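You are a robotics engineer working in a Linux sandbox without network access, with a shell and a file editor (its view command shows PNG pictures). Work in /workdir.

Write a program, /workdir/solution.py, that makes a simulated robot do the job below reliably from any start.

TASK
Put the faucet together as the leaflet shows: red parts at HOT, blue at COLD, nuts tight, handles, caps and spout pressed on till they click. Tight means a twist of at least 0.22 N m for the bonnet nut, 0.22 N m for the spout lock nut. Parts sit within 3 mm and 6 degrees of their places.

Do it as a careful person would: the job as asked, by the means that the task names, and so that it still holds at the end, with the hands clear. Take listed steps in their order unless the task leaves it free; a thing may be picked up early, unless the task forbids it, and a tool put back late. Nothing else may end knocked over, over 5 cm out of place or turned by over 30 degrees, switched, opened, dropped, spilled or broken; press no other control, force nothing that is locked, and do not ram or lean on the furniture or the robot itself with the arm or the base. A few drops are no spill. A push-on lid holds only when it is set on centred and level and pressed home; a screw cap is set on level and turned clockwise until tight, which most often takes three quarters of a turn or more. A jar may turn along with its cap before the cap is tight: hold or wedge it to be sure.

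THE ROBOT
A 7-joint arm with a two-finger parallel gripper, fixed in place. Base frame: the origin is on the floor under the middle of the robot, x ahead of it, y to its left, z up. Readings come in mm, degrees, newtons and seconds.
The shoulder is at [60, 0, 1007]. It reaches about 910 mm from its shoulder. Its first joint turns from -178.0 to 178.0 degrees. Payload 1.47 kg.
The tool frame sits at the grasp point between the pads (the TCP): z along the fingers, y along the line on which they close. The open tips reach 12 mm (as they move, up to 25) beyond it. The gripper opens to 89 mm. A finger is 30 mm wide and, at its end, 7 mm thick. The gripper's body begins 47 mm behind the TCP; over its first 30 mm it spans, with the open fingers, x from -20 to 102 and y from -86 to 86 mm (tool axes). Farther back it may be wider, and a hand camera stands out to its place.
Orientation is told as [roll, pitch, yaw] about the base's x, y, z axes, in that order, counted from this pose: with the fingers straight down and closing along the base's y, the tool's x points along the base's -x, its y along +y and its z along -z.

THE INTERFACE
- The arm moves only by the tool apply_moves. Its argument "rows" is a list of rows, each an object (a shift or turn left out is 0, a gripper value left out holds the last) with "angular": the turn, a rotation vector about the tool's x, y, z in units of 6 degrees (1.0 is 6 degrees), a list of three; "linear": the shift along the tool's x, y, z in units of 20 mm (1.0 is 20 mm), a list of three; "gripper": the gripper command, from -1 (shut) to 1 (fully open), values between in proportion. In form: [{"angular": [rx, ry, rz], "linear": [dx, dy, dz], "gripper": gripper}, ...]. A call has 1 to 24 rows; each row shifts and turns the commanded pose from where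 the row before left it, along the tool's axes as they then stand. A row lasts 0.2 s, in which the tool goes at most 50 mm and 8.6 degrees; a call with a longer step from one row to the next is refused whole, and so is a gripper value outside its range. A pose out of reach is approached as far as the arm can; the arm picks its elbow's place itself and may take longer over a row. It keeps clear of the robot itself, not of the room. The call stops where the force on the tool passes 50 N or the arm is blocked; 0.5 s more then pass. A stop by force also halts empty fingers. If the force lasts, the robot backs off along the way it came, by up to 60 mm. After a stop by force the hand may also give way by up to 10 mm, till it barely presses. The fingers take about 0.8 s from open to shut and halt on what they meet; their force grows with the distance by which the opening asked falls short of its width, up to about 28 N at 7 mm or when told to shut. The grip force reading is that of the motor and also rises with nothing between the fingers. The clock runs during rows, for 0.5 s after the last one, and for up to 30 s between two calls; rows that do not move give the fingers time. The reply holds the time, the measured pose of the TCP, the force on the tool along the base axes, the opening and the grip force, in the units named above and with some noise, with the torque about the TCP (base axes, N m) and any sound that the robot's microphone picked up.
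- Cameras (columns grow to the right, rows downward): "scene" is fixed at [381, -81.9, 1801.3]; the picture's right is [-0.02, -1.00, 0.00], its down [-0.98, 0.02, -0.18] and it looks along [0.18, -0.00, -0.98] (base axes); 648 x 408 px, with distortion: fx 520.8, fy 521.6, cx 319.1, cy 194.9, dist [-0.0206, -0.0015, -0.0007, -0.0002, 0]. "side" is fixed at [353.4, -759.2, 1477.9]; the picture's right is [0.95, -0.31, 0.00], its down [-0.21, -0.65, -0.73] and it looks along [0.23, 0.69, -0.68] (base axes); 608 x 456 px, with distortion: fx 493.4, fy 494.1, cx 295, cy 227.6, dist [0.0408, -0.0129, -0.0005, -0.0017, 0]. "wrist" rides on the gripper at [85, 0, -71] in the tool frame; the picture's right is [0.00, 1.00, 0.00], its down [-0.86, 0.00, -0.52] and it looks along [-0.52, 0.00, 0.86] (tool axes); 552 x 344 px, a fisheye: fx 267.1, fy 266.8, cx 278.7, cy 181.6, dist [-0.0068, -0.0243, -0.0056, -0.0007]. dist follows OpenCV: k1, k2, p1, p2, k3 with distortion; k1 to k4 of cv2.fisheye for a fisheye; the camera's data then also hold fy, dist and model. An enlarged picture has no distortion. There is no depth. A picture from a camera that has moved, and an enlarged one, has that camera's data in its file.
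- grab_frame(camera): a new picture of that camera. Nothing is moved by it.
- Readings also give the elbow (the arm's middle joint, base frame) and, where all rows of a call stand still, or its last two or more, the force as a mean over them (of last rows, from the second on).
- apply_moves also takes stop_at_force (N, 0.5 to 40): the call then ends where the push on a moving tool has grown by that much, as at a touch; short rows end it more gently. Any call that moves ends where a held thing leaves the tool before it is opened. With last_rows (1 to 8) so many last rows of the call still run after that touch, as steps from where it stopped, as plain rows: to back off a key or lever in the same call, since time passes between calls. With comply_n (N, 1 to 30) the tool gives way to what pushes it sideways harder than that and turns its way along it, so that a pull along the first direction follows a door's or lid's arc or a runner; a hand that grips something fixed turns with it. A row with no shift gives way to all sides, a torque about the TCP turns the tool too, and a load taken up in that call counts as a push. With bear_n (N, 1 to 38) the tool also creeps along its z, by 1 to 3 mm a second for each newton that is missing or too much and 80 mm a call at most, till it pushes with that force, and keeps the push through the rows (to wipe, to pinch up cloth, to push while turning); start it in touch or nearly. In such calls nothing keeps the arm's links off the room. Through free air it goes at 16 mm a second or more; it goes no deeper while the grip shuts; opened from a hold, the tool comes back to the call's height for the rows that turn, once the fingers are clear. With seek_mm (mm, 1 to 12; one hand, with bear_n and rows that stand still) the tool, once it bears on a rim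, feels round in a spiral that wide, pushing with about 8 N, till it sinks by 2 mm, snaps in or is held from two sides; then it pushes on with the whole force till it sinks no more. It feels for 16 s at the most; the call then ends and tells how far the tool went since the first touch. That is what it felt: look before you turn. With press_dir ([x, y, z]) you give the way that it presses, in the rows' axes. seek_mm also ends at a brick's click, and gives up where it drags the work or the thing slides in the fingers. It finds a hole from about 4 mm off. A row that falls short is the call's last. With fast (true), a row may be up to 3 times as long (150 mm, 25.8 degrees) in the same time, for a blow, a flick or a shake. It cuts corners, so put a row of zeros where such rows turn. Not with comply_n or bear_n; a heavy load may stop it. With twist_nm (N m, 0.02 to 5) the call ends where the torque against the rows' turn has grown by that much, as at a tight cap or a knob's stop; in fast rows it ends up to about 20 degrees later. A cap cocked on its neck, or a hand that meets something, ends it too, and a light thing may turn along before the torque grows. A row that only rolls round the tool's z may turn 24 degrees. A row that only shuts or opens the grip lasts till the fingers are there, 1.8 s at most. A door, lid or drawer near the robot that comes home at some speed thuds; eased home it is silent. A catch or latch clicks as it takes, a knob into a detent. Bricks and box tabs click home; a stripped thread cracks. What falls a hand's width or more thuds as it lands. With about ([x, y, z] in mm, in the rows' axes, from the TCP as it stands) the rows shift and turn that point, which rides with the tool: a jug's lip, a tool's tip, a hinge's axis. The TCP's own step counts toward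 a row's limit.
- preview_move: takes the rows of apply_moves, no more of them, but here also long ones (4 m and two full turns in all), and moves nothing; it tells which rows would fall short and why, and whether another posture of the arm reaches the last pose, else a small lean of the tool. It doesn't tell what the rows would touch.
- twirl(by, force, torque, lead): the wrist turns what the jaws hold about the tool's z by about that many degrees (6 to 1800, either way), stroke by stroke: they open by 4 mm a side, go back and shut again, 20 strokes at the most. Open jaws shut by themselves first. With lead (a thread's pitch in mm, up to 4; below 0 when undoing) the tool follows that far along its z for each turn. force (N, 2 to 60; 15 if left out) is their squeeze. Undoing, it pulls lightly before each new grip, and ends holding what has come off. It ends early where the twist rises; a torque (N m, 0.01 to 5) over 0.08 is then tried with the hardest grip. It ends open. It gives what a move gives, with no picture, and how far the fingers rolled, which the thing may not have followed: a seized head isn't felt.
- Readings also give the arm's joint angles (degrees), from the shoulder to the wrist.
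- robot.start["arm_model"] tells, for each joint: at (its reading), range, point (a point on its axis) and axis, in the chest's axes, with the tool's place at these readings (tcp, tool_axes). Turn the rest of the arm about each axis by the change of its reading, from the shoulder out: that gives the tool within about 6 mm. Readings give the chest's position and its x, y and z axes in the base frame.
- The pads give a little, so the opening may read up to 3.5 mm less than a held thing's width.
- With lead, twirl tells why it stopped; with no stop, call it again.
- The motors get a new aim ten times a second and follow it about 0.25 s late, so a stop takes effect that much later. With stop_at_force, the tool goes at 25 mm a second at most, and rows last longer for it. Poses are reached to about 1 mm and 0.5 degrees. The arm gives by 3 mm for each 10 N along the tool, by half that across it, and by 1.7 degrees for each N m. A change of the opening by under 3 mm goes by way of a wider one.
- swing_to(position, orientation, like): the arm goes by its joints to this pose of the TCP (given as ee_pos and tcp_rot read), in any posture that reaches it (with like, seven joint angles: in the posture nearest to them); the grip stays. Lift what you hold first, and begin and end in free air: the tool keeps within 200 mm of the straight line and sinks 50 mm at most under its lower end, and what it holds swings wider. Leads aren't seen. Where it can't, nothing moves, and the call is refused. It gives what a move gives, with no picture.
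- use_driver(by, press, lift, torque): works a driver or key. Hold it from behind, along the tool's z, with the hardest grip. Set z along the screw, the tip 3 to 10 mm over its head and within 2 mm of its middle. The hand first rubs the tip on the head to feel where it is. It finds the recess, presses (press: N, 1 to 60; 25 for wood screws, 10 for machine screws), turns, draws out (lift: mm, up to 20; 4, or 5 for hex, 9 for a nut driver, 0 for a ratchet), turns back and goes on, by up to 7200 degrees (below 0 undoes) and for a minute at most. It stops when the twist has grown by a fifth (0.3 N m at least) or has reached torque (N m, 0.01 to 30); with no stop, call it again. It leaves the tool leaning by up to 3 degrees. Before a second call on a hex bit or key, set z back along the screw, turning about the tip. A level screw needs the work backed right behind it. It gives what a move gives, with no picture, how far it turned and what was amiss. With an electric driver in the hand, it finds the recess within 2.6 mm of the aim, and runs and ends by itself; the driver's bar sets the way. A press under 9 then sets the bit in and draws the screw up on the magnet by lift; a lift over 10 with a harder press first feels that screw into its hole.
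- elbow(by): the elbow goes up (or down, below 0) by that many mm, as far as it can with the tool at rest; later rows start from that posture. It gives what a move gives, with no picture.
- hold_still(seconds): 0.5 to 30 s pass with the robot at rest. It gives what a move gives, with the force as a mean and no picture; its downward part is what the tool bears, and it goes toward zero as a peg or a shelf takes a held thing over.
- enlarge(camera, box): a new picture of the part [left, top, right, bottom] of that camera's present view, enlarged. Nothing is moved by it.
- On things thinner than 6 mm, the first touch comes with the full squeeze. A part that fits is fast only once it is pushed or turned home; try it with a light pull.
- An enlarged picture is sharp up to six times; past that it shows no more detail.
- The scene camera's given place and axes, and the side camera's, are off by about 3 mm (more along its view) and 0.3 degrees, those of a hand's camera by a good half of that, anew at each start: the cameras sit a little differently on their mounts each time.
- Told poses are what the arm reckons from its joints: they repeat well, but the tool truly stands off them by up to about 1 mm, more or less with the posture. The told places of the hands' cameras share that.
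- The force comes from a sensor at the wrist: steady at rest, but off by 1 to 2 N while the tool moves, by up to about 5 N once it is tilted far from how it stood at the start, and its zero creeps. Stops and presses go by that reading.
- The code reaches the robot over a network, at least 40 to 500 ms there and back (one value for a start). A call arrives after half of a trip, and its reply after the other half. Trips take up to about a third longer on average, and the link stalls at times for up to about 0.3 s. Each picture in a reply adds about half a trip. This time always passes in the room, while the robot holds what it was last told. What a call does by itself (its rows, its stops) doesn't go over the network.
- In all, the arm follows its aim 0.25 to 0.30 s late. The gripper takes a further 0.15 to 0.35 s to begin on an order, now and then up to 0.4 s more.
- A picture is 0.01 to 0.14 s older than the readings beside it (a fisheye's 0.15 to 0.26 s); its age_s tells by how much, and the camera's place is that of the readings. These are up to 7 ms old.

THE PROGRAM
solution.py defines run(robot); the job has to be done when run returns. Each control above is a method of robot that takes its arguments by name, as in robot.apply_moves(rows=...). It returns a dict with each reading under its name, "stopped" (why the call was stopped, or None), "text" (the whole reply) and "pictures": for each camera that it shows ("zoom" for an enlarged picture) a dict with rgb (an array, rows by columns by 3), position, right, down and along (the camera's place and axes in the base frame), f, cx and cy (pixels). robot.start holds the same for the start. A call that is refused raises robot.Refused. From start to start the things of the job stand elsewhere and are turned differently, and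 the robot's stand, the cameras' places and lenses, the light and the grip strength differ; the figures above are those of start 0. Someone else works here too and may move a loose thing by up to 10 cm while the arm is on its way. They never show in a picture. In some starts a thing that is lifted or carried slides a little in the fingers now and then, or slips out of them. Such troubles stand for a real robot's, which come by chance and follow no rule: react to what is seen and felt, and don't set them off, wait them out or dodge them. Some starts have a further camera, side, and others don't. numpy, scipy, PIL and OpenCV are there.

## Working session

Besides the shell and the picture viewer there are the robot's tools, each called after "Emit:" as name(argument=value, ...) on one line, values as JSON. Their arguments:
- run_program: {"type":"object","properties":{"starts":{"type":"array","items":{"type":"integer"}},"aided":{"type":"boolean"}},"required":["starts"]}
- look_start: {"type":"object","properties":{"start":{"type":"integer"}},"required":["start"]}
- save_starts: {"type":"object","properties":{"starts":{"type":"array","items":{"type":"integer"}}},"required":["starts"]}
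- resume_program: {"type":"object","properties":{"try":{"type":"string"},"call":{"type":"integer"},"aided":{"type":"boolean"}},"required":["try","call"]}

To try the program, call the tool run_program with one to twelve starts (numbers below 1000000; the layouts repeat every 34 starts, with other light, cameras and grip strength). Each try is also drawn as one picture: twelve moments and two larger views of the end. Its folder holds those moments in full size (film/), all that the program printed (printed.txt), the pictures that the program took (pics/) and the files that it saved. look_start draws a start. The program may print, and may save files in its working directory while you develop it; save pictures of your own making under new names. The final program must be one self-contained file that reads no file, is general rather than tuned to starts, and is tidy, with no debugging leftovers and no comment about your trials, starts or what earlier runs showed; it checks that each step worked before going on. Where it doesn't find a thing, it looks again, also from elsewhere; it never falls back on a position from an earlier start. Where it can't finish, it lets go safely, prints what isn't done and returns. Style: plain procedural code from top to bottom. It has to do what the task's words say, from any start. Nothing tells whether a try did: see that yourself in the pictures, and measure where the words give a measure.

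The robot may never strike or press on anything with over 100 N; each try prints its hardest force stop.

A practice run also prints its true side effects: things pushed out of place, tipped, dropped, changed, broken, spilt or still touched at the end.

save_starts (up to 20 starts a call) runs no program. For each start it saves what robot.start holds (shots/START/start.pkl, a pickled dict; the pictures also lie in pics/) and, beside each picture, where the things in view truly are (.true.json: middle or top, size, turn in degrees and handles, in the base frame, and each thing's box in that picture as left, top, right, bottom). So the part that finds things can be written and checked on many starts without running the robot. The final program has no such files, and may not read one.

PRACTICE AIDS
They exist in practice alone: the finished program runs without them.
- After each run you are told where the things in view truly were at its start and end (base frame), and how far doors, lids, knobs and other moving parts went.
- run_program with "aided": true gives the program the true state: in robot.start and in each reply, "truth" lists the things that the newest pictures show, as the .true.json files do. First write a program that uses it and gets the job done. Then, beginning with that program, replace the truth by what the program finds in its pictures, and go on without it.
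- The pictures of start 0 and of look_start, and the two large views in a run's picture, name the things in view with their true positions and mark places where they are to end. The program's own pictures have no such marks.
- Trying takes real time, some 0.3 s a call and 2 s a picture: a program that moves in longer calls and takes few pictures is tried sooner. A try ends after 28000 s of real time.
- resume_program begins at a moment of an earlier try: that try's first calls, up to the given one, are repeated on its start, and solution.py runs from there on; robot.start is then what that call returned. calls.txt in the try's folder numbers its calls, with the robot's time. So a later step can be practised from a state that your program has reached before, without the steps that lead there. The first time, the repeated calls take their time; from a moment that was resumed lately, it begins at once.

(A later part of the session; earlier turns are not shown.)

Emit:
run_program(starts=[20,21,22,23,24,25,26,27,28,29,30,31])

```text
start 20: the program ran to its end; ended at 1017 s after 370 calls; force stops 0; side effects: none; picture: runs/077_start20/film.png
truly, at the start (base frame, mm): base ring middle [260.0, 411.0, 744.0], turned -56.0 degrees; base ring middle [448.0, 208.0, 744.0], turned -51.0 degrees; base ring middle [682.0, 62.0, 744.0], turned 98.0 degrees; red cartridge middle [404.0, 591.0, 771.0], turned -37.0 degrees; tall trim bell middle [330.0, 463.0, 757.0], turned -132.0 degrees; blue cartridge middle [494.0, 654.0, 771.0], turned -37.0 degrees; tall trim bell middle [557.0, 84.0, 757.0], turned 6.0 degrees; low spout collar middle [526.0, 246.0, 751.0], turned 36.0 degrees; lift rod middle [456.0, 569.0, 805.0], turned -45.0 degrees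; bonnet nut middle [386.0, 263.0, 751.0], turned -51.0 degrees; cross handle middle [395.0, 405.0, 753.0], turned -65.0 degrees; red index cap middle [462.0, 374.0, 747.0], turned 47.0 degrees; bonnet nut middle [502.0, 136.0, 751.0], turned -51.0 degrees; cross handle middle [655.0, 172.0, 753.0], turned 112.0 degrees; blue index cap middle [576.0, 206.0, 747.0], turned -44.0 degrees; spout lock nut middle [502.0, 339.0, 746.0], turned 103.0 degrees
truly, at the end (base frame, mm): base ring middle [663.0, 278.0, 802.0], turned -92.0 degrees; base ring middle [518.0, 421.0, 802.0], turned -36.0 degrees; base ring middle [590.0, 351.0, 802.0], turned 125.0 degrees; red cartridge middle [519.0, 422.0, 829.0], turned -54.0 degrees; tall trim bell middle [519.0, 423.0, 823.0], turned -149.0 degrees; blue cartridge middle [662.0, 279.0, 829.0], turned -61.0 degrees; tall trim bell middle [662.0, 279.0, 823.0], turned 21.0 degrees; low spout collar middle [589.0, 350.0, 817.0], turned 42.0 degrees; lift rod middle [618.0, 377.0, 813.0], turned -77.0 degrees; bonnet nut middle [519.0, 422.0, 823.0], turned -69.0 degrees; cross handle middle [519.0, 422.0, 859.0], turned -44.0 degrees; red index cap middle [519.0, 422.0, 874.0], turned 47.0 degrees; bonnet nut middle [662.0, 278.0, 823.0], turned -65.0 degrees; cross handle middle [662.0, 278.0, 859.0], turned 137.0 degrees; blue index cap middle [662.0, 278.0, 874.0], turned -41.0 degrees; spout lock nut middle [590.0, 350.0, 812.0], turned 89.0 degrees
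The faucet is put together.

start 21: the program ran to its end; ended at 1166 s after 415 calls; force stops 0; side effects: none; picture: runs/077_start21/film.png
truly, at the start (base frame, mm): base ring middle [258.0, 502.0, 744.0], turned -131.0 degrees; base ring middle [379.0, 225.0, 744.0], turned -150.0 degrees; base ring middle [659.0, 113.0, 744.0], turned -76.0 degrees; red cartridge middle [315.0, 474.0, 771.0], turned 91.0 degrees; tall trim bell middle [287.0, 393.0, 757.0], turned -44.0 degrees; blue cartridge middle [296.0, 577.0, 771.0], turned -42.0 degrees; tall trim bell middle [526.0, 126.0, 757.0], turned 91.0 degrees; low spout collar middle [485.0, 282.0, 751.0], turned 46.0 degrees; lift rod middle [421.0, 605.0, 805.0], turned -45.0 degrees; bonnet nut middle [339.0, 297.0, 751.0], turned -50.0 degrees; cross handle middle [359.0, 433.0, 753.0], turned -45.0 degrees; red index cap middle [404.0, 385.0, 747.0], turned 8.0 degrees; bonnet nut middle [477.0, 182.0, 751.0], turned -51.0 degrees; cross handle middle [610.0, 189.0, 753.0], turned -24.0 degrees; blue index cap middle [548.0, 239.0, 747.0], turned 54.0 degrees; spout lock nut middle [419.0, 320.0, 746.0], turned -47.0 degrees
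truly, at the end (base frame, mm): base ring middle [483.0, 458.0, 802.0], turned -153.0 degrees; base ring middle [555.0, 385.0, 802.0], turned -147.0 degrees; base ring middle [627.0, 314.0, 802.0], turned -57.0 degrees; red cartridge middle [483.0, 457.0, 829.0], turned 77.0 degrees; tall trim bell middle [484.0, 458.0, 823.0], turned -57.0 degrees; blue cartridge middle [627.0, 313.0, 829.0], turned -81.0 degrees; tall trim bell middle [627.0, 313.0, 823.0], turned 105.0 degrees; low spout collar middle [555.0, 386.0, 817.0], turned 50.0 degrees; lift rod middle [581.0, 412.0, 813.0], turned -66.0 degrees; bonnet nut middle [483.0, 457.0, 823.0], turned -70.0 degrees; cross handle middle [483.0, 457.0, 859.0], turned -45.0 degrees; red index cap middle [483.0, 457.0, 874.0], turned -3.0 degrees; bonnet nut middle [627.0, 314.0, 823.0], turned -61.0 degrees; cross handle middle [627.0, 314.0, 859.0], turned -45.0 degrees; blue index cap middle [627.0, 314.0, 874.0], turned 59.0 degrees; spout lock nut middle [555.0, 385.0, 812.0], turned -63.0 degrees
red cap at HOT: the cap is not in the fingers
The faucet is put together.

start 22: the program ran to its end; ended at 1171 s after 401 calls; force stops 0; side effects: none; picture: runs/077_start22/film.png
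truly, at the start (base frame, mm): base ring middle [303.0, 349.0, 744.0], turned -49.0 degrees; base ring middle [682.0, 95.0, 744.0], turned -95.0 degrees; base ring middle [426.0, 255.0, 744.0], turned 152.0 degrees; red cartridge middle [267.0, 343.0, 771.0], turned -40.0 degrees; tall trim bell middle [213.0, 424.0, 757.0], turned 52.0 degrees; blue cartridge middle [306.0, 560.0, 771.0], turned 171.0 degrees; tall trim bell middle [528.0, 120.0, 757.0], turned 60.0 degrees; low spout collar middle [506.0, 286.0, 751.0], turned -45.0 degrees; lift rod middle [421.0, 605.0, 805.0], turned -45.0 degrees; bonnet nut middle [364.0, 298.0, 751.0], turned -138.0 degrees; cross handle middle [313.0, 475.0, 753.0], turned -73.0 degrees; red index cap middle [375.0, 410.0, 747.0], turned -63.0 degrees; bonnet nut middle [492.0, 183.0, 751.0], turned -49.0 degrees; cross handle middle [625.0, 182.0, 753.0], turned 42.0 degrees; blue index cap middle [574.0, 237.0, 747.0], turned -2.0 degrees; spout lock nut middle [460.0, 352.0, 746.0], turned -38.0 degrees
truly, at the end (base frame, mm): base ring middle [555.0, 386.0, 802.0], turned -66.0 degrees; base ring middle [627.0, 314.0, 802.0], turned -74.0 degrees; base ring middle [483.0, 457.0, 802.0], turned 172.0 degrees; red cartridge middle [483.0, 457.0, 829.0], turned -52.0 degrees; tall trim bell middle [483.0, 458.0, 823.0], turned 29.0 degrees; blue cartridge middle [627.0, 314.0, 829.0], turned 133.0 degrees; tall trim bell middle [627.0, 313.0, 823.0], turned 75.0 degrees; low spout collar middle [555.0, 386.0, 817.0], turned -40.0 degrees; lift rod middle [582.0, 412.0, 813.0], turned -66.0 degrees; bonnet nut middle [483.0, 457.0, 823.0], turned -156.0 degrees; cross handle middle [483.0, 457.0, 859.0], turned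 -44.0 degrees; red index cap middle [483.0, 457.0, 874.0], turned -90.0 degrees; bonnet nut middle [627.0, 314.0, 823.0], turned -62.0 degrees; cross handle middle [627.0, 314.0, 859.0], turned 45.0 degrees; blue index cap middle [627.0, 314.0, 874.0], turned 3.0 degrees; spout lock nut middle [555.0, 385.0, 812.0], turned -53.0 degrees
The faucet is put together.

start 23: the program ran to its end; ended at 1153 s after 417 calls; force stops 0; side effects: none; picture: runs/077_start23/film.png
truly, at the start (base frame, mm): base ring middle [303.0, 260.0, 744.0], turned -33.0 degrees; base ring middle [503.0, 54.0, 744.0], turned 137.0 degrees; base ring middle [672.0, 22.0, 744.0], turned 157.0 degrees; red cartridge middle [512.0, 621.0, 771.0], turned 84.0 degrees; tall trim bell middle [332.0, 562.0, 757.0], turned -75.0 degrees; blue cartridge middle [471.0, 206.0, 771.0], turned 88.0 degrees; tall trim bell middle [575.0, -35.0, 757.0], turned 91.0 degrees; low spout collar middle [381.0, 180.0, 751.0], turned 127.0 degrees; lift rod middle [421.0, 534.0, 805.0], turned -45.0 degrees; bonnet nut middle [374.0, 388.0, 751.0], turned 67.0 degrees; cross handle middle [244.0, 381.0, 753.0], turned 142.0 degrees; red index cap middle [428.0, 321.0, 747.0], turned -17.0 degrees; bonnet nut middle [485.0, 150.0, 751.0], turned 127.0 degrees; cross handle middle [586.0, 91.0, 753.0], turned -26.0 degrees; blue index cap middle [556.0, 238.0, 747.0], turned -180.0 degrees; spout lock nut middle [401.0, 265.0, 746.0], turned -49.0 degrees
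truly, at the end (base frame, mm): base ring middle [483.0, 387.0, 802.0], turned -37.0 degrees; base ring middle [555.0, 314.0, 802.0], turned 163.0 degrees; base ring middle [627.0, 243.0, 802.0], turned 179.0 degrees; red cartridge middle [483.0, 386.0, 829.0], turned 71.0 degrees; tall trim bell middle [484.0, 387.0, 823.0], turned -97.0 degrees; blue cartridge middle [627.0, 243.0, 829.0], turned 85.0 degrees; tall trim bell middle [627.0, 243.0, 823.0], turned 118.0 degrees; low spout collar middle [555.0, 314.0, 817.0], turned 131.0 degrees; lift rod middle [581.0, 341.0, 813.0], turned -68.0 degrees; bonnet nut middle [483.0, 387.0, 823.0], turned 36.0 degrees; cross handle middle [483.0, 387.0, 859.0], turned 133.0 degrees; red index cap middle [483.0, 387.0, 874.0], turned -16.0 degrees; bonnet nut middle [627.0, 243.0, 823.0], turned 109.0 degrees; cross handle middle [627.0, 243.0, 859.0], turned -45.0 degrees; blue index cap middle [627.0, 243.0, 874.0], turned 178.0 degrees; spout lock nut middle [555.0, 315.0, 812.0], turned -64.0 degrees
red cartridge at HOT: the cartridge is not seen in its place
The faucet is put together.

start 24: the program ran to its end; ended at 1156 s after 393 calls; force stops 0; side effects: none; picture: runs/077_start24/film.png
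truly, at the start (base frame, mm): base ring middle [266.0, 181.0, 744.0], turned -15.0 degrees; base ring middle [392.0, 145.0, 744.0], turned -39.0 degrees; base ring middle [562.0, -63.0, 744.0], turned 74.0 degrees; red cartridge middle [363.0, 216.0, 771.0], turned 135.0 degrees; tall trim bell middle [211.0, 315.0, 757.0], turned -174.0 degrees; blue cartridge middle [137.0, 334.0, 771.0], turned -35.0 degrees; tall trim bell middle [510.0, 18.0, 757.0], turned 4.0 degrees; low spout collar middle [700.0, -1.0, 751.0], turned -81.0 degrees; lift rod middle [385.0, 499.0, 805.0], turned -45.0 degrees; bonnet nut middle [469.0, 169.0, 751.0], turned -80.0 degrees; cross handle middle [335.0, 328.0, 753.0], turned 167.0 degrees; red index cap middle [400.0, 266.0, 747.0], turned -77.0 degrees; bonnet nut middle [428.0, 64.0, 751.0], turned 58.0 degrees; cross handle middle [603.0, 50.0, 753.0], turned 67.0 degrees; blue index cap middle [528.0, 142.0, 747.0], turned -80.0 degrees; spout lock nut middle [432.0, 222.0, 746.0], turned -38.0 degrees
truly, at the end (base frame, mm): base ring middle [519.0, 279.0, 802.0], turned -25.0 degrees; base ring middle [447.0, 351.0, 802.0], turned -21.0 degrees; base ring middle [591.0, 208.0, 802.0], turned 104.0 degrees; red cartridge middle [448.0, 351.0, 829.0], turned 139.0 degrees; tall trim bell middle [448.0, 352.0, 823.0], turned 164.0 degrees; blue cartridge middle [591.0, 207.0, 829.0], turned -91.0 degrees; tall trim bell middle [591.0, 207.0, 823.0], turned 23.0 degrees; low spout collar middle [520.0, 280.0, 817.0], turned -49.0 degrees; lift rod middle [546.0, 306.0, 813.0], turned -70.0 degrees; bonnet nut middle [448.0, 351.0, 823.0], turned -80.0 degrees; cross handle middle [448.0, 351.0, 859.0], turned 135.0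 degrees; red index cap middle [448.0, 351.0, 874.0], turned -72.0 degrees; bonnet nut middle [592.0, 208.0, 823.0], turned 53.0 degrees; cross handle middle [592.0, 208.0, 859.0], turned 46.0 degrees; blue index cap middle [592.0, 208.0, 874.0], turned -75.0 degrees; spout lock nut middle [520.0, 279.0, 812.0], turned -51.0 degrees
The faucet is put together.

start 25: the program ran to its end; ended at 1107 s after 464 calls; force stops 0; side effects: none; picture: runs/077_start25/film.png
truly, at the start (base frame, mm): base ring middle [331.0, 403.0, 744.0], turned -52.0 degrees; base ring middle [478.0, 270.0, 744.0], turned -97.0 degrees; base ring middle [644.0, 82.0, 744.0], turned 115.0 degrees; red cartridge middle [244.0, 527.0, 771.0], turned 120.0 degrees; tall trim bell middle [328.0, 520.0, 757.0], turned 179.0 degrees; blue cartridge middle [438.0, 362.0, 771.0], turned 155.0 degrees; tall trim bell middle [518.0, 161.0, 757.0], turned 13.0 degrees; low spout collar middle [546.0, 323.0, 751.0], turned -43.0 degrees; lift rod middle [456.0, 640.0, 805.0], turned -45.0 degrees; bonnet nut middle [395.0, 321.0, 751.0], turned -153.0 degrees; cross handle middle [427.0, 498.0, 753.0], turned -149.0 degrees; red index cap middle [475.0, 428.0, 747.0], turned -120.0 degrees; bonnet nut middle [582.0, 201.0, 751.0], turned 125.0 degrees; cross handle middle [647.0, 235.0, 753.0], turned 129.0 degrees; blue index cap middle [601.0, 299.0, 747.0], turned 63.0 degrees; spout lock nut middle [504.0, 391.0, 746.0], turned -39.0 degrees
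truly, at the end (base frame, mm): base ring middle [519.0, 492.0, 802.0], turned -61.0 degrees; base ring middle [591.0, 421.0, 802.0], turned -91.0 degrees; base ring middle [662.0, 349.0, 802.0], turned 138.0 degrees; red cartridge middle [518.0, 493.0, 829.0], turned 96.0 degrees; tall trim bell middle [517.0, 493.0, 823.0], turned 163.0 degrees; blue cartridge middle [662.0, 349.0, 829.0], turned 134.0 degrees; tall trim bell middle [661.0, 349.0, 823.0], turned 109.0 degrees; low spout collar middle [589.0, 421.0, 817.0], turned -38.0 degrees; lift rod middle [617.0, 447.0, 813.0], turned -64.0 degrees; bonnet nut middle [518.0, 493.0, 823.0], turned -170.0 degrees; cross handle middle [518.0, 493.0, 859.0], turned -133.0 degrees; red index cap middle [518.0, 493.0, 874.0], turned -119.0 degrees; bonnet nut middle [662.0, 349.0, 823.0], turned 114.0 degrees; cross handle middle [662.0, 349.0, 859.0], turned 133.0 degrees; blue index cap middle [662.0, 349.0, 874.0], turned 64.0 degrees; spout lock nut middle [590.0, 421.0, 812.0], turned -54.0 degrees
bell at COLD: the bell is not where it was
The faucet is put together.

start 26: the program ran to its end; ended at 935 s after 357 calls; force stops 0; side effects: none; picture: runs/077_start26/film.png
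truly, at the start (base frame, mm): base ring middle [247.0, 389.0, 744.0], turned 16.0 degrees; base ring middle [477.0, 324.0, 744.0], turned -140.0 degrees; base ring middle [742.0, 175.0, 744.0], turned 111.0 degrees; red cartridge middle [426.0, 287.0, 771.0], turned -113.0 degrees; tall trim bell middle [220.0, 535.0, 757.0], turned -3.0 degrees; blue cartridge middle [282.0, 585.0, 771.0], turned -152.0 degrees; tall trim bell middle [511.0, 141.0, 757.0], turned -113.0 degrees; low spout collar middle [593.0, 90.0, 751.0], turned 26.0 degrees; lift rod middle [385.0, 640.0, 805.0], turned -45.0 degrees; bonnet nut middle [354.0, 339.0, 751.0], turned -65.0 degrees; cross handle middle [283.0, 469.0, 753.0], turned -40.0 degrees; red index cap middle [376.0, 457.0, 747.0], turned -136.0 degrees; bonnet nut middle [444.0, 208.0, 751.0], turned -149.0 degrees; cross handle middle [566.0, 207.0, 753.0], turned -44.0 degrees; blue index cap middle [494.0, 260.0, 747.0], turned -138.0 degrees; spout lock nut middle [423.0, 378.0, 746.0], turned 6.0 degrees
truly, at the end (base frame, mm): base ring middle [520.0, 421.0, 802.0], turned -7.0 degrees; base ring middle [447.0, 492.0, 802.0], turned -125.0 degrees; base ring middle [591.0, 348.0, 802.0], turned 130.0 degrees; red cartridge middle [447.0, 493.0, 829.0], turned -99.0 degrees; tall trim bell middle [448.0, 494.0, 823.0], turned -24.0 degrees; blue cartridge middle [591.0, 349.0, 829.0], turned 172.0 degrees; tall trim bell middle [592.0, 349.0, 823.0], turned -97.0 degrees; low spout collar middle [520.0, 421.0, 817.0], turned 58.0 degrees; lift rod middle [546.0, 447.0, 813.0], turned -65.0 degrees; bonnet nut middle [448.0, 493.0, 823.0], turned -83.0 degrees; cross handle middle [448.0, 493.0, 859.0],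 turned -45.0 degrees; red index cap middle [448.0, 493.0, 874.0], turned -139.0 degrees; bonnet nut middle [591.0, 349.0, 823.0], turned -165.0 degrees; cross handle middle [591.0, 349.0, 859.0], turned -45.0 degrees; blue index cap middle [591.0, 349.0, 874.0], turned -135.0 degrees; spout lock nut middle [520.0, 421.0, 812.0], turned -9.0 degrees
The faucet is put together.

start 27: the program ran to its end; ended at 1144 s after 419 calls; force stops 0; side effects: none; picture: runs/077_start27/film.png
truly, at the start (base frame, mm): base ring middle [289.0, 202.0, 744.0], turned -98.0 degrees; base ring middle [422.0, 104.0, 744.0], turned -51.0 degrees; base ring middle [639.0, -48.0, 744.0], turned -121.0 degrees; red cartridge middle [339.0, 460.0, 771.0], turned -9.0 degrees; tall trim bell middle [204.0, 302.0, 757.0], turned -97.0 degrees; blue cartridge middle [256.0, 264.0, 771.0], turned 119.0 degrees; tall trim bell middle [537.0, -19.0, 757.0], turned 92.0 degrees; low spout collar middle [519.0, 131.0, 751.0], turned -41.0 degrees; lift rod middle [421.0, 463.0, 805.0], turned -45.0 degrees; bonnet nut middle [360.0, 148.0, 751.0], turned 12.0 degrees; cross handle middle [396.0, 305.0, 753.0], turned 3.0 degrees; red index cap middle [393.0, 192.0, 747.0], turned -4.0 degrees; bonnet nut middle [472.0, 54.0, 751.0], turned -116.0 degrees; cross handle middle [622.0, 58.0, 753.0], turned -151.0 degrees; blue index cap middle [540.0, 74.0, 747.0], turned 136.0 degrees; spout lock nut middle [471.0, 177.0, 746.0], turned -30.0 degrees
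truly, at the end (base frame, mm): base ring middle [555.0, 244.0, 802.0], turned -113.0 degrees; base ring middle [483.0, 316.0, 802.0], turned -31.0 degrees; base ring middle [628.0, 173.0, 802.0], turned -99.0 degrees; red cartridge middle [483.0, 315.0, 829.0], turned -28.0 degrees; tall trim bell middle [483.0, 316.0, 823.0], turned -125.0 degrees; blue cartridge middle [627.0, 173.0, 829.0], turned 83.0 degrees; tall trim bell middle [628.0, 173.0, 823.0], turned 111.0 degrees; low spout collar middle [555.0, 244.0, 817.0], turned -31.0 degrees; lift rod middle [582.0, 272.0, 813.0], turned -70.0 degrees; bonnet nut middle [483.0, 316.0, 823.0], turned 5.0 degrees; cross handle middle [483.0, 316.0, 859.0], turned -45.0 degrees; red index cap middle [483.0, 316.0, 874.0], turned 3.0 degrees; bonnet nut middle [627.0, 172.0, 823.0], turned -126.0 degrees; cross handle middle [627.0, 172.0, 859.0], turned 135.0 degrees; blue index cap middle [627.0, 172.0, 874.0], turned 144.0 degrees; spout lock nut middle [555.0, 244.0, 812.0], turned -49.0 degrees
bonnet nut at COLD: the bonnet nut is not in the fingers
The faucet is put together.

start 28: the program ran to its end; ended at 1127 s after 422 calls; force stops 0; side effects: none; picture: runs/077_start28/film.png
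truly, at the start (base frame, mm): base ring middle [359.0, 260.0, 744.0], turned -155.0 degrees; base ring middle [446.0, 137.0, 744.0], turned -174.0 degrees; base ring middle [750.0, 45.0, 744.0], turned 8.0 degrees; red cartridge middle [392.0, 312.0, 771.0], turned -120.0 degrees; tall trim bell middle [359.0, 398.0, 757.0], turned -96.0 degrees; blue cartridge middle [537.0, 327.0, 771.0], turned 175.0 degrees; tall trim bell middle [626.0, 58.0, 757.0], turned 45.0 degrees; low spout collar middle [605.0, 182.0, 751.0], turned -40.0 degrees; lift rod middle [491.0, 534.0, 805.0], turned -45.0 degrees; bonnet nut middle [492.0, 242.0, 751.0], turned 149.0 degrees; cross handle middle [498.0, 453.0, 753.0], turned -57.0 degrees; red index cap middle [444.0, 305.0, 747.0], turned -98.0 degrees; bonnet nut middle [566.0, 118.0, 751.0], turned -51.0 degrees; cross handle middle [749.0, 192.0, 753.0], turned -142.0 degrees; blue index cap middle [679.0, 109.0, 747.0], turned 155.0 degrees; spout lock nut middle [552.0, 263.0, 746.0], turned 130.0 degrees
truly, at the end (base frame, mm): base ring middle [554.0, 387.0, 802.0], turned -157.0 degrees; base ring middle [626.0, 315.0, 802.0], turned -165.0 degrees; base ring middle [697.0, 243.0, 802.0], turned 26.0 degrees; red cartridge middle [553.0, 386.0, 829.0], turned -124.0 degrees; tall trim bell middle [553.0, 386.0, 823.0], turned -111.0 degrees; blue cartridge middle [698.0, 243.0, 829.0], turned 161.0 degrees; tall trim bell middle [698.0, 243.0, 823.0], turned 60.0 degrees; low spout collar middle [625.0, 315.0, 817.0], turned -30.0 degrees; lift rod middle [491.0, 534.0, 805.0], turned -45.0 degrees; bonnet nut middle [554.0, 387.0, 823.0], turned 136.0 degrees; cross handle middle [554.0, 387.0, 859.0],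 turned -44.0 degrees; red index cap middle [444.0, 305.0, 747.0], turned -98.0 degrees; bonnet nut middle [698.0, 243.0, 823.0], turned -62.0 degrees; cross handle middle [749.0, 192.0, 753.0], turned -142.0 degrees; blue index cap middle [650.0, 85.0, 747.0], turned 164.0 degrees; spout lock nut middle [626.0, 315.0, 812.0], turned 119.0 degrees
handle at COLD: there is no room to take the handle
handle at COLD: there is no room to take the handle
handle at COLD: there is no room to take the handle
handle at COLD: there is no room to take the handle
handle at COLD: there is no room to take the handle
handle at COLD: there is no room to take the handle
handle at COLD: there is no room to take the handle
handle at COLD: there is no room to take the handle
Not done: handle at COLD; red cap at HOT; blue cap at COLD; rod in its hole; spout on the middle post

start 29: the program ran to its end; ended at 1273 s after 429 calls; force stops 0; side effects: none; picture: runs/077_start29/film.png
truly, at the start (base frame, mm): base ring middle [224.0, 359.0, 744.0], turned -147.0 degrees; base ring middle [392.0, 230.0, 744.0], turned -41.0 degrees; base ring middle [641.0, 202.0, 744.0], turned 58.0 degrees; red cartridge middle [360.0, 276.0, 771.0], turned 38.0 degrees; tall trim bell middle [188.0, 491.0, 757.0], turned 167.0 degrees; blue cartridge middle [299.0, 330.0, 771.0], turned -30.0 degrees; tall trim bell middle [608.0, 72.0, 757.0], turned -170.0 degrees; low spout collar middle [494.0, 236.0, 751.0], turned 41.0 degrees; lift rod middle [385.0, 569.0, 805.0], turned -45.0 degrees; bonnet nut middle [300.0, 261.0, 751.0], turned 29.0 degrees; cross handle middle [319.0, 400.0, 753.0], turned -45.0 degrees; red index cap middle [367.0, 348.0, 747.0], turned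 93.0 degrees; bonnet nut middle [403.0, 140.0, 751.0], turned -130.0 degrees; cross handle middle [561.0, 165.0, 753.0], turned -49.0 degrees; blue index cap middle [539.0, 106.0, 747.0], turned 33.0 degrees; spout lock nut middle [419.0, 331.0, 746.0], turned -42.0 degrees
truly, at the end (base frame, mm): base ring middle [591.0, 278.0, 802.0], turned 175.0 degrees; base ring middle [447.0, 421.0, 802.0], turned -28.0 degrees; base ring middle [520.0, 351.0, 802.0], turned 75.0 degrees; red cartridge middle [448.0, 422.0, 829.0], turned 43.0 degrees; tall trim bell middle [448.0, 421.0, 823.0], turned 138.0 degrees; blue cartridge middle [591.0, 278.0, 829.0], turned -57.0 degrees; tall trim bell middle [591.0, 278.0, 823.0], turned -150.0 degrees; low spout collar middle [520.0, 350.0, 817.0], turned 51.0 degrees; lift rod middle [546.0, 377.0, 813.0], turned -67.0 degrees; bonnet nut middle [448.0, 422.0, 823.0], turned 10.0 degrees; cross handle middle [448.0, 422.0, 859.0], turned -44.0 degrees; red index cap middle [448.0, 422.0, 874.0], turned 93.0 degrees; bonnet nut middle [592.0, 278.0, 823.0], turned -145.0 degrees; cross handle middle [592.0, 278.0, 859.0], turned -44.0 degrees; blue index cap middle [592.0, 278.0, 874.0], turned 47.0 degrees; spout lock nut middle [520.0, 350.0, 812.0], turned -46.0 degrees
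The faucet is put together.

start 30: the program ran to its end; ended at 937 s after 367 calls; force stops 0; side effects: none; picture: runs/077_start30/film.png
truly, at the start (base frame, mm): base ring middle [335.0, 293.0, 744.0], turned -33.0 degrees; base ring middle [457.0, 290.0, 744.0], turned -47.0 degrees; base ring middle [678.0, 17.0, 744.0], turned -111.0 degrees; red cartridge middle [488.0, 494.0, 771.0], turned -10.0 degrees; tall trim bell middle [279.0, 393.0, 757.0], turned -29.0 degrees; blue cartridge middle [324.0, 437.0, 771.0], turned -16.0 degrees; tall trim bell middle [585.0, 49.0, 757.0], turned -40.0 degrees; low spout collar middle [539.0, 172.0, 751.0], turned 51.0 degrees; lift rod middle [456.0, 569.0, 805.0], turned -45.0 degrees; bonnet nut middle [381.0, 237.0, 751.0], turned 153.0 degrees; cross handle middle [407.0, 353.0, 753.0], turned -40.0 degrees; red index cap middle [496.0, 350.0, 747.0], turned 5.0 degrees; bonnet nut middle [506.0, 115.0, 751.0], turned 44.0 degrees; cross handle middle [652.0, 138.0, 753.0], turned 167.0 degrees; blue index cap middle [504.0, 230.0, 747.0], turned -86.0 degrees; spout lock nut middle [580.0, 267.0, 746.0], turned -170.0 degrees
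truly, at the end (base frame, mm): base ring middle [590.0, 350.0, 802.0], turned -42.0 degrees; base ring middle [519.0, 422.0, 802.0], turned -39.0 degrees; base ring middle [662.0, 278.0, 802.0], turned -87.0 degrees; red cartridge middle [519.0, 422.0, 829.0], turned -17.0 degrees; tall trim bell middle [519.0, 423.0, 823.0], turned -47.0 degrees; blue cartridge middle [662.0, 278.0, 829.0], turned -50.0 degrees; tall trim bell middle [662.0, 278.0, 823.0], turned -21.0 degrees; low spout collar middle [590.0, 350.0, 817.0], turned 65.0 degrees; lift rod middle [616.0, 377.0, 813.0], turned -66.0 degrees; bonnet nut middle [519.0, 422.0, 823.0], turned 145.0 degrees; cross handle middle [519.0, 422.0, 859.0], turned -43.0 degrees; red index cap middle [519.0, 422.0, 874.0], turned 9.0 degrees; bonnet nut middle [662.0, 278.0, 823.0], turned 35.0 degrees; cross handle middle [662.0, 278.0, 859.0], turned 135.0 degrees; blue index cap middle [662.0, 278.0, 874.0], turned -88.0 degrees; spout lock nut middle [590.0, 350.0, 812.0], turned -177.0 degrees
The faucet is put together.

start 31: the program ran to its end; ended at 1133 s after 514 calls; force stops 0; side effects: none; picture: runs/077_start31/film.png
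truly, at the start (base frame, mm): base ring middle [224.0, -402.0, 744.0], turned 109.0 degrees; base ring middle [314.0, -436.0, 744.0], turned 56.0 degrees; base ring middle [2.0, -692.0, 744.0], turned -47.0 degrees; red cartridge middle [570.0, -520.0, 771.0], turned 42.0 degrees; tall trim bell middle [356.0, -298.0, 757.0], turned 85.0 degrees; blue cartridge middle [375.0, -384.0, 771.0], turned -158.0 degrees; tall trim bell middle [99.0, -669.0, 757.0], turned -140.0 degrees; low spout collar middle [206.0, -602.0, 751.0], turned -133.0 degrees; lift rod middle [534.0, -491.0, 805.0], turned -135.0 degrees; bonnet nut middle [203.0, -487.0, 751.0], turned 30.0 degrees; cross handle middle [418.0, -452.0, 753.0], turned -63.0 degrees; red index cap middle [337.0, -498.0, 747.0], turned -93.0 degrees; bonnet nut middle [121.0, -542.0, 751.0], turned 154.0 degrees; cross handle middle [182.0, -738.0, 753.0], turned -101.0 degrees; blue index cap middle [155.0, -631.0, 747.0], turned -160.0 degrees; spout lock nut middle [277.0, -525.0, 746.0], turned -150.0 degrees
truly, at the end (base frame, mm): base ring middle [315.0, -625.0, 802.0], turned 103.0 degrees; base ring middle [387.0, -554.0, 802.0], turned 56.0 degrees; base ring middle [243.0, -697.0, 802.0], turned -27.0 degrees; red cartridge middle [386.0, -554.0, 829.0], turned 27.0 degrees; tall trim bell middle [386.0, -554.0, 823.0], turned 72.0 degrees; blue cartridge middle [243.0, -698.0, 829.0], turned 72.0 degrees; tall trim bell middle [243.0, -698.0, 823.0], turned -127.0 degrees; low spout collar middle [315.0, -626.0, 817.0], turned -120.0 degrees; lift rod middle [534.0, -491.0, 805.0], turned -135.0 degrees; bonnet nut middle [387.0, -554.0, 823.0], turned 22.0 degrees; cross handle middle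 [386.0, -554.0, 859.0], turned -45.0 degrees; red index cap middle [337.0, -498.0, 747.0], turned -93.0 degrees; bonnet nut middle [243.0, -698.0, 823.0], turned -82.0 degrees; cross handle middle [182.0, -738.0, 753.0], turned -101.0 degrees; blue index cap middle [155.0, -631.0, 747.0], turned -160.0 degrees; spout lock nut middle [315.0, -626.0, 812.0], turned -161.0 degrees
bonnet nut at COLD: the bonnet nut has shifted in the fingers
collar on the middle post: the arm was stopped on its way
handle at COLD: there is no room to take the handle
handle at COLD: there is no room to take the handle
handle at COLD: there is no room to take the handle
handle at COLD: there is no room to take the handle
handle at COLD: there is no room to take the handle
handle at COLD: there is no room to take the handle
handle at COLD: there is no room to take the handle
handle at COLD: there is no room to take the handle
Not done: handle at COLD; red cap at HOT; blue cap at COLD; rod in its hole; spout on the middle post
```

View /workdir/runs/077_start28/film.png

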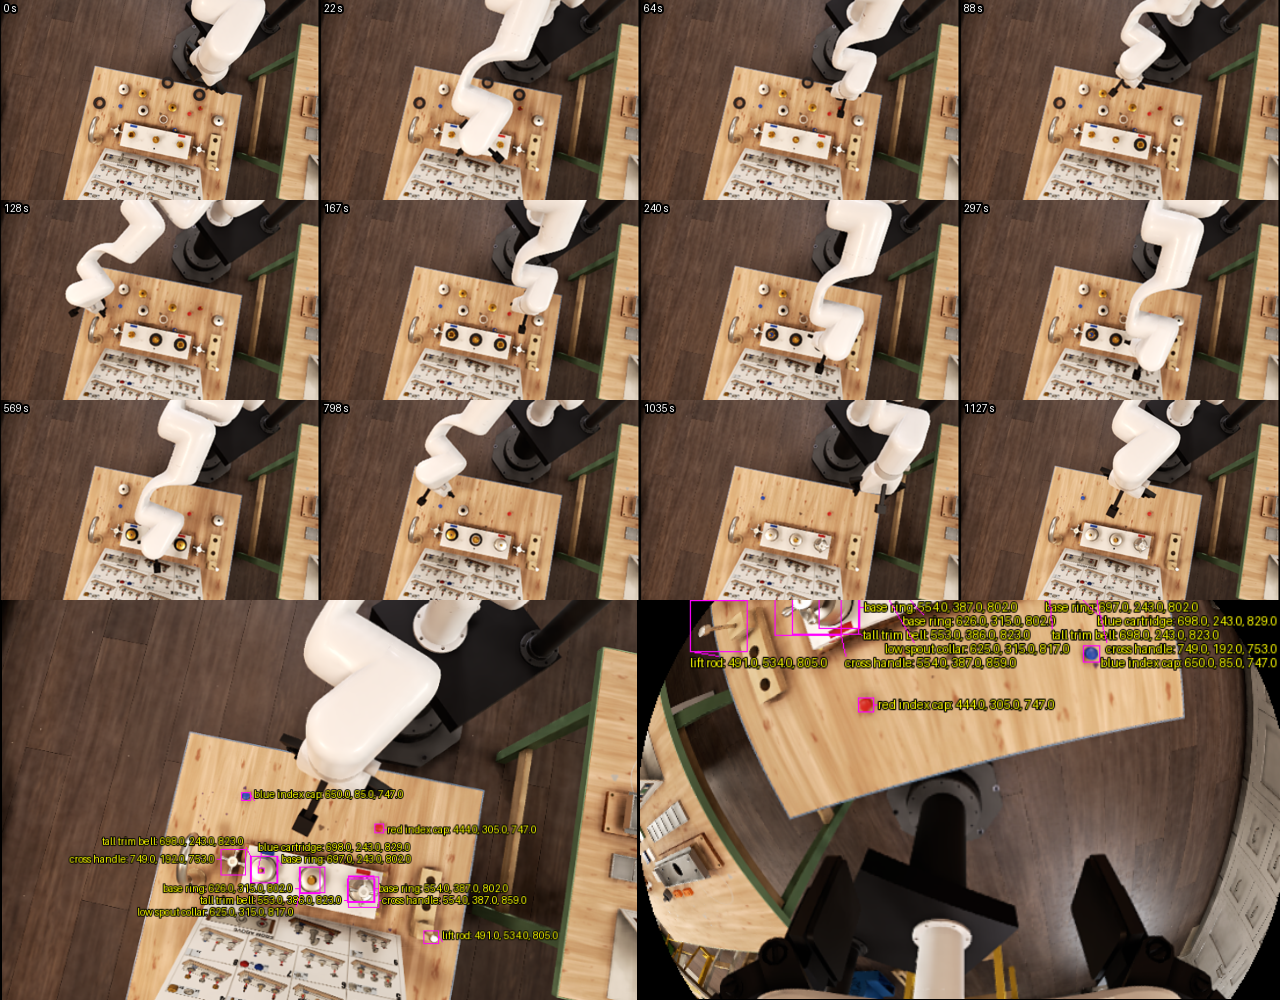

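```bash
cd /workdir; cat src/e_grasp.py; ls runs/077_start28 runs/077_start28/pics | tail -30
```

```text
# ---------------------------------------------------------------- choosing a grasp

def facing(part):
    """The way that a fallen part's top points; that of its own x if it stands, or stands on its head."""
    return bearing(part.axes[:, 2 if part.fallen and part.axes[2, 2] > -0.95 else 0])


def grasp_pose(part, way):
    """The pose in which the fingers hold a part in this way; or None.

    The way tells the hand's heading from the part's own, its lean and how far off the pads'
    middle the part is. For an upright part it tells how high over its foot the finger tips
    end, and for a fallen one the hold and how deep between the fingers that lies.
    """
    spec, heading = KINDS[part.kind], facing(part) + way.turn
    axes, aside = hand_axes(heading, way.lean), np.median(S.off_centre)
    if part.fallen:
        touch = part.foot + way.height * part.axes[:, 2] + way.offset * np.cross(axes[:, 1], part.axes[:, 2])
        return make_pose(touch - axes @ [way.side, aside, tip_reach(way.width) - way.depth], heading, way.lean)
    if part.kind == "spout":
        touch = part.foot + part.axes @ spout_curve([20 + way.lean])[0]
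        return make_pose(touch - axes @ [0, aside, tip_reach(way.width) - 16], heading, way.lean)
    edge = way.side - spec.rise * np.tan(np.radians(way.lean))
    height = way.low + (16 + edge * np.sign(way.lean)) * abs(np.sin(np.radians(way.lean)))
    if height > spec.high or abs(edge) > 11:
        return None
    return make_pose(part.foot + height * UP - axes @ [edge, aside, tip_reach(way.width)], heading, way.lean)


def ways_to_hold(part, for_seat, fine):
    """The ways to hold an upright part; each has its cost."""
    spec = KINDS[part.kind]
    turns, sides = np.arange(0, 360, 7.5 if fine else 15), (0, -5, 5, -9, 9) if fine else (0, -8, 8)
    leans = range(-30, 56, 6) if fine else (0, 12, -12, 22, -22, 32, 42, 52)
    if part.kind == "handle":
        turns, sides, leans = range(45, 405, 90 if for_seat else 45), (0,), range(-24, 25 if for_seat else 49, 6)
    if part.kind == "spout":
        turns, sides, leans = (0,), (0,), range(24, 56, 6)
    low = 1.5 if part.kind in ("handle", "cap") and not for_seat else spec.low
    for turn, lean, side in product(turns, leans, sides):
        width = 56 if part.kind == "handle" and turn % 90 == 0 else spec.width
        yield SimpleNamespace(turn=turn, lean=lean, side=side, width=width, span=width, low=low,
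                              next_lean=None, askew=False, cost=abs(lean) / 4 + abs(side) / 2)


def hand_depth(lean, width):
    """How far under the TCP the hand needs room."""
    balls = hand_balls(width)
    return (1.3 * balls[:, 3] - balls[:, :3] @ hand_axes(0, lean)[2]).max() + 1


def fits_hand(held, width):
    """Whether the fingers close on a held part with nothing else of it touching the hand."""
    balls, model = hand_balls(width + 4), make_part(held.kind, [-300, 0, TABLE])
    points = (balls[:, :3] - held.foot) @ held.axes + model.foot
    return (distances(points, np.float32(solids_of(model))) - balls[:, 3]).min() > 0.3


def next_leans(part, held, way):
    """The leans, each with its cost, in which a fallen part held in this way can be set down no more tilted than it is."""
    tilt = wrap(upright_lean(held) - way.lean)
    yield way.lean, abs(tilt) + 15 + abs(way.lean) / 3
    rests = [rest for rest, _ in KINDS[part.kind].rests if rest < abs(tilt) - 20 and part.kind in LOOKS]
    for rest, short, whole in product(rests, (0, 9, 18, 30), (tilt, tilt - 360 * np.sign(tilt))):
        lean = way.lean + whole - np.sign(whole) * (rest + short)
        if -40 <= lean <= 62 and short <= 18 + rest / 4:
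            drop = max(underside(moved(held, 0, hand_axes(0, lean))) + hand_depth(lean, way.width), 0)
            if drop < 9:
                yield lean, rest + 0.7 * short + 2.5 * drop + max(abs(lean), abs(way.lean)) / 8


def pinches(part, holds, turns, leans, sides, depths):
    """The ways in which the fingers get round a fallen part and stay over the ground, each with the part as it is held."""
    for (width, height, offset), turn, lean in product(holds, turns, leans):
        depth_needed = hand_depth(lean, width)
        for side, depth in product(sides, depths):
            way = SimpleNamespace(turn=turn, lean=lean, side=side, depth=depth, width=width, height=height, offset=offset,
                                  next_lean=lean, askew=False, cost=abs(side) / 3 + 40 / depth)
            pose = grasp_pose(part, way)
            if pose[2] - depth_needed > part.ground:
                held = moved(in_hand(part, pose), [0, -np.median(S.off_centre), 0], np.eye(3))
                x, y, z, radius = balls_of(held).T
                between = (np.abs(x) < 16 + radius / 2) & (z > -8) & (np.abs(y) < 38)
                way.span = round(max(width, 2 * (np.abs(y) + radius)[between].max(initial=0)))
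                if way.span < 72:
                    yield way, held


def ways_to_right(part, for_seat):
    """The ways to hold a fallen part: to stand it on its seat, or else to set it down less tilted or turned to the side."""
    period, on_head, ways = KINDS[part.kind].period, part.axes[2, 2] < -0.95, []
    turns = (0, 180) if not on_head else (45,) if period else (0,)
    sides, depths = (0, -6, 6, -11, 11), (4, 7, 11, 16, 21)
    if part.kind == "spout":
        turns, sides, depths = (180,), (-10, -12), (5,)
    for way, held in pinches(part, KINDS[part.kind].holds, turns, range(-39, 63, 5), sides, depths):
        if fits_hand(held, way.width) and (-40 <= upright_lean(held) <= 62 or not for_seat):
            if for_seat:
                way.next_lean, cost = None, abs(way.lean) / 8 + abs(upright_lean(held)) / 6
            else:
                way.next_lean, cost = min(next_leans(part, held, way), key=lambda option: option[1])
            ways += [SimpleNamespace(**{**vars(way), "turn": way.turn + spin, "cost": way.cost + cost})
                     for spin in (range(0, 360, period or 20) if on_head else (0,))]
    return ways


def ways_to_shift(part):
    """The ways to hold a fallen part askew, which only do to move it to where there is more room."""
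    holds = KINDS[part.kind].holds + SPARE_HOLDS.get(part.kind, [])
    for way, held in pinches(part, holds, range(0, 360, 15), range(-30, 61, 10), (0, -8, 8, -13, 13), (3, 7, 14)):
        if fits_hand(held, way.span):
            way.askew = True
            way.cost += abs(way.lean) / 8 + (way.span - way.width) / 2 + abs(wrap(way.turn, 180)) / 10
            yield way


def in_hand(part, pose):
    """The part in the tool's frame, for the hand at a pose."""
    axes = hand_axes(*pose[3:])
    return moved(part, -axes.T @ pose[:3], axes.T)


def upright_lean(held):
    """The lean in which the hand has a held part upright."""
    x, _, z = S.skew @ held.axes[:, 2]
    return np.degrees(np.arctan2(x, -z))


def holding_pose(held, foot, heading):
    """The pose that stands a held part upright with its foot at a place."""
    return make_pose(foot - hand_axes(heading, upright_lean(held)) @ held.foot, heading, upright_lean(held))


def is_roomy(pose):
    """Whether a pose low over the table keeps the wrist well away from the robot."""
    return np.hypot(*(pose[:3] - 247 * hand_axes(*pose[3:])[:, 2] - S.shoulder)[:2]) > 290


def turning_cost(pose):
    """How much speaks against a pose's heading: how far it is from outward, and from the present one."""
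    return abs(pose[3] - outward(pose)) / 100 + abs(pose[3] - S.pose[3]) / 300


def lane_is_free(pose, lane, balls, things, gap):
    """Whether the hand keeps a gap on its way from a pose along a lane, whose end must be well clear."""
    return reachable(pose) and reachable(shifted(pose, lane)) and all(
        room(shifted(pose, share * lane), balls, things) > gap + 8 * (share == 1) for share in (0, 1, 0.15, 0.3, 0.5, 0.75))


def grasps(part, for_seat):
    """The ways to take a part that have room, the better ones first; each has its lane and its opening."""
    things = solids([part], over=part.ground + 1)
    rise = 60 if part.fallen else {"spout": 48, "rod": 68}.get(part.kind, max(68 - KINDS[part.kind].low, 40))
    roomy, tight, tightest = (14, 5, 0), (8, 1.5, 0), (6, 0.8, 4)
    if not part.fallen:
        rounds = [(ways_to_hold(part, for_seat, margins is tightest), margins) for margins in (roomy, tight, tightest)]
    else:
        ways = ways_to_right(part, for_seat)
        rounds = [(ways, tight), (ways, tightest)] + ([] if for_seat else [(ways_to_shift(part), tightest)])
    for ways, (slack, gap, trim) in rounds:
        options = [(way, grasp_pose(part, way)) for way in ways]
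        options = [(way, pose) for way, pose in options
                   if pose is not None and reachable(pose) and (is_roomy(pose) or not part.fallen)]
        options.sort(key=lambda option: option[0].cost + turning_cost(option[1]))
        hands = {span: hand_balls(span + slack, trim) for span in {way.span for way, _ in options}}
        for way, pose in options:
            balls, along = hands[way.span], hand_axes(*pose[3:])[:, 2]
            if room(pose, balls, things) < gap:
                continue
            lanes = [(rise * UP, balls)]
            if way.lean and part.kind in LOOKS:
                lanes.append((along * rise / along[2], np.vstack([balls, balls_of(in_hand(part, pose))])))
            for lane, bulk in lanes:
                if lane_is_free(pose, lane, bulk, things, gap):
                    yield SimpleNamespace(**vars(way), pose=pose, lane=lane, opening=way.span + slack)
                    break


def seat_heading(held, width, foot, rise, liked=0, without=()):
    """The heading, near the liked one from outward, in which the hand can lower a held part onto a place; or None.

    A spout that is held from the side goes on turned, which keeps the hand off the handles.
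    """
    period, things = KINDS[held.kind].period, solids(without, over=foot[2] + 1)
    headings = outward(foot) + liked + np.arange(0, 360, 15)
    if period:
        headings = np.arange(0, 360, period) - bearing(hand_axes(0, upright_lean(held)) @ held.axes[:, 0])
    if held.kind == "spout" and held.fallen:
        headings = headings + 34 * np.sign(wrap(headings))
    poses = sorted((holding_pose(held, foot, heading) for heading in headings),
                   key=lambda pose: abs(pose[3] - outward(pose) - liked))
    for gap, trim in ((2.5, 0), (0.5, 4)):
        balls = hand_balls(width + 8 - trim, trim)
        for pose in poses:
            if lane_is_free(pose, rise * UP, balls, things, gap):
                return pose[3]
    return None


def seat_of(step):
    """Where the foot of a step's part comes to rest, and how far over that it is clear of its mate."""
    return np.r_[step.place, step.seat], step.top + 14 - step.seat


def choose_grasp(part, step=None):
    """A grasp that the hand can get to, and that will also do for a step's seat if one is given; or None."""
    if step and part.fallen and part.kind in LOOKS:
        return None
    will_seat, blocked = {}, 0
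    for grasp in grasps(part, for_seat=step is not None):
        if step:
            key = grasp.lean, grasp.side, part.fallen and grasp.turn
            if key not in will_seat:
                held = in_hand(part, grasp.pose)
                will_seat[key] = seat_heading(held, grasp.width, *seat_of(step), without=[part]) is not None
            if not will_seat[key]:
                continue
        if plan_route(S.pose, shifted(grasp.pose, grasp.lane), grasp.opening):
            return grasp
        blocked += 1
        if blocked > 8:
            break
    return None
421_zoom.json
421_zoom.png
424_zoom.json
424_zoom.png
427_zoom.json
427_zoom.png
430_zoom.json
430_zoom.png
433_zoom.json
433_zoom.png
439_zoom.json
439_zoom.png
442_zoom.json
442_zoom.png
446_zoom.json
446_zoom.png
449_zoom.json
449_zoom.png
452_zoom.json
452_zoom.png
458_zoom.json
458_zoom.png
461_zoom.json
461_zoom.png
464_zoom.json
464_zoom.png
467_zoom.json
467_zoom.png
470_zoom.json
470_zoom.png
```

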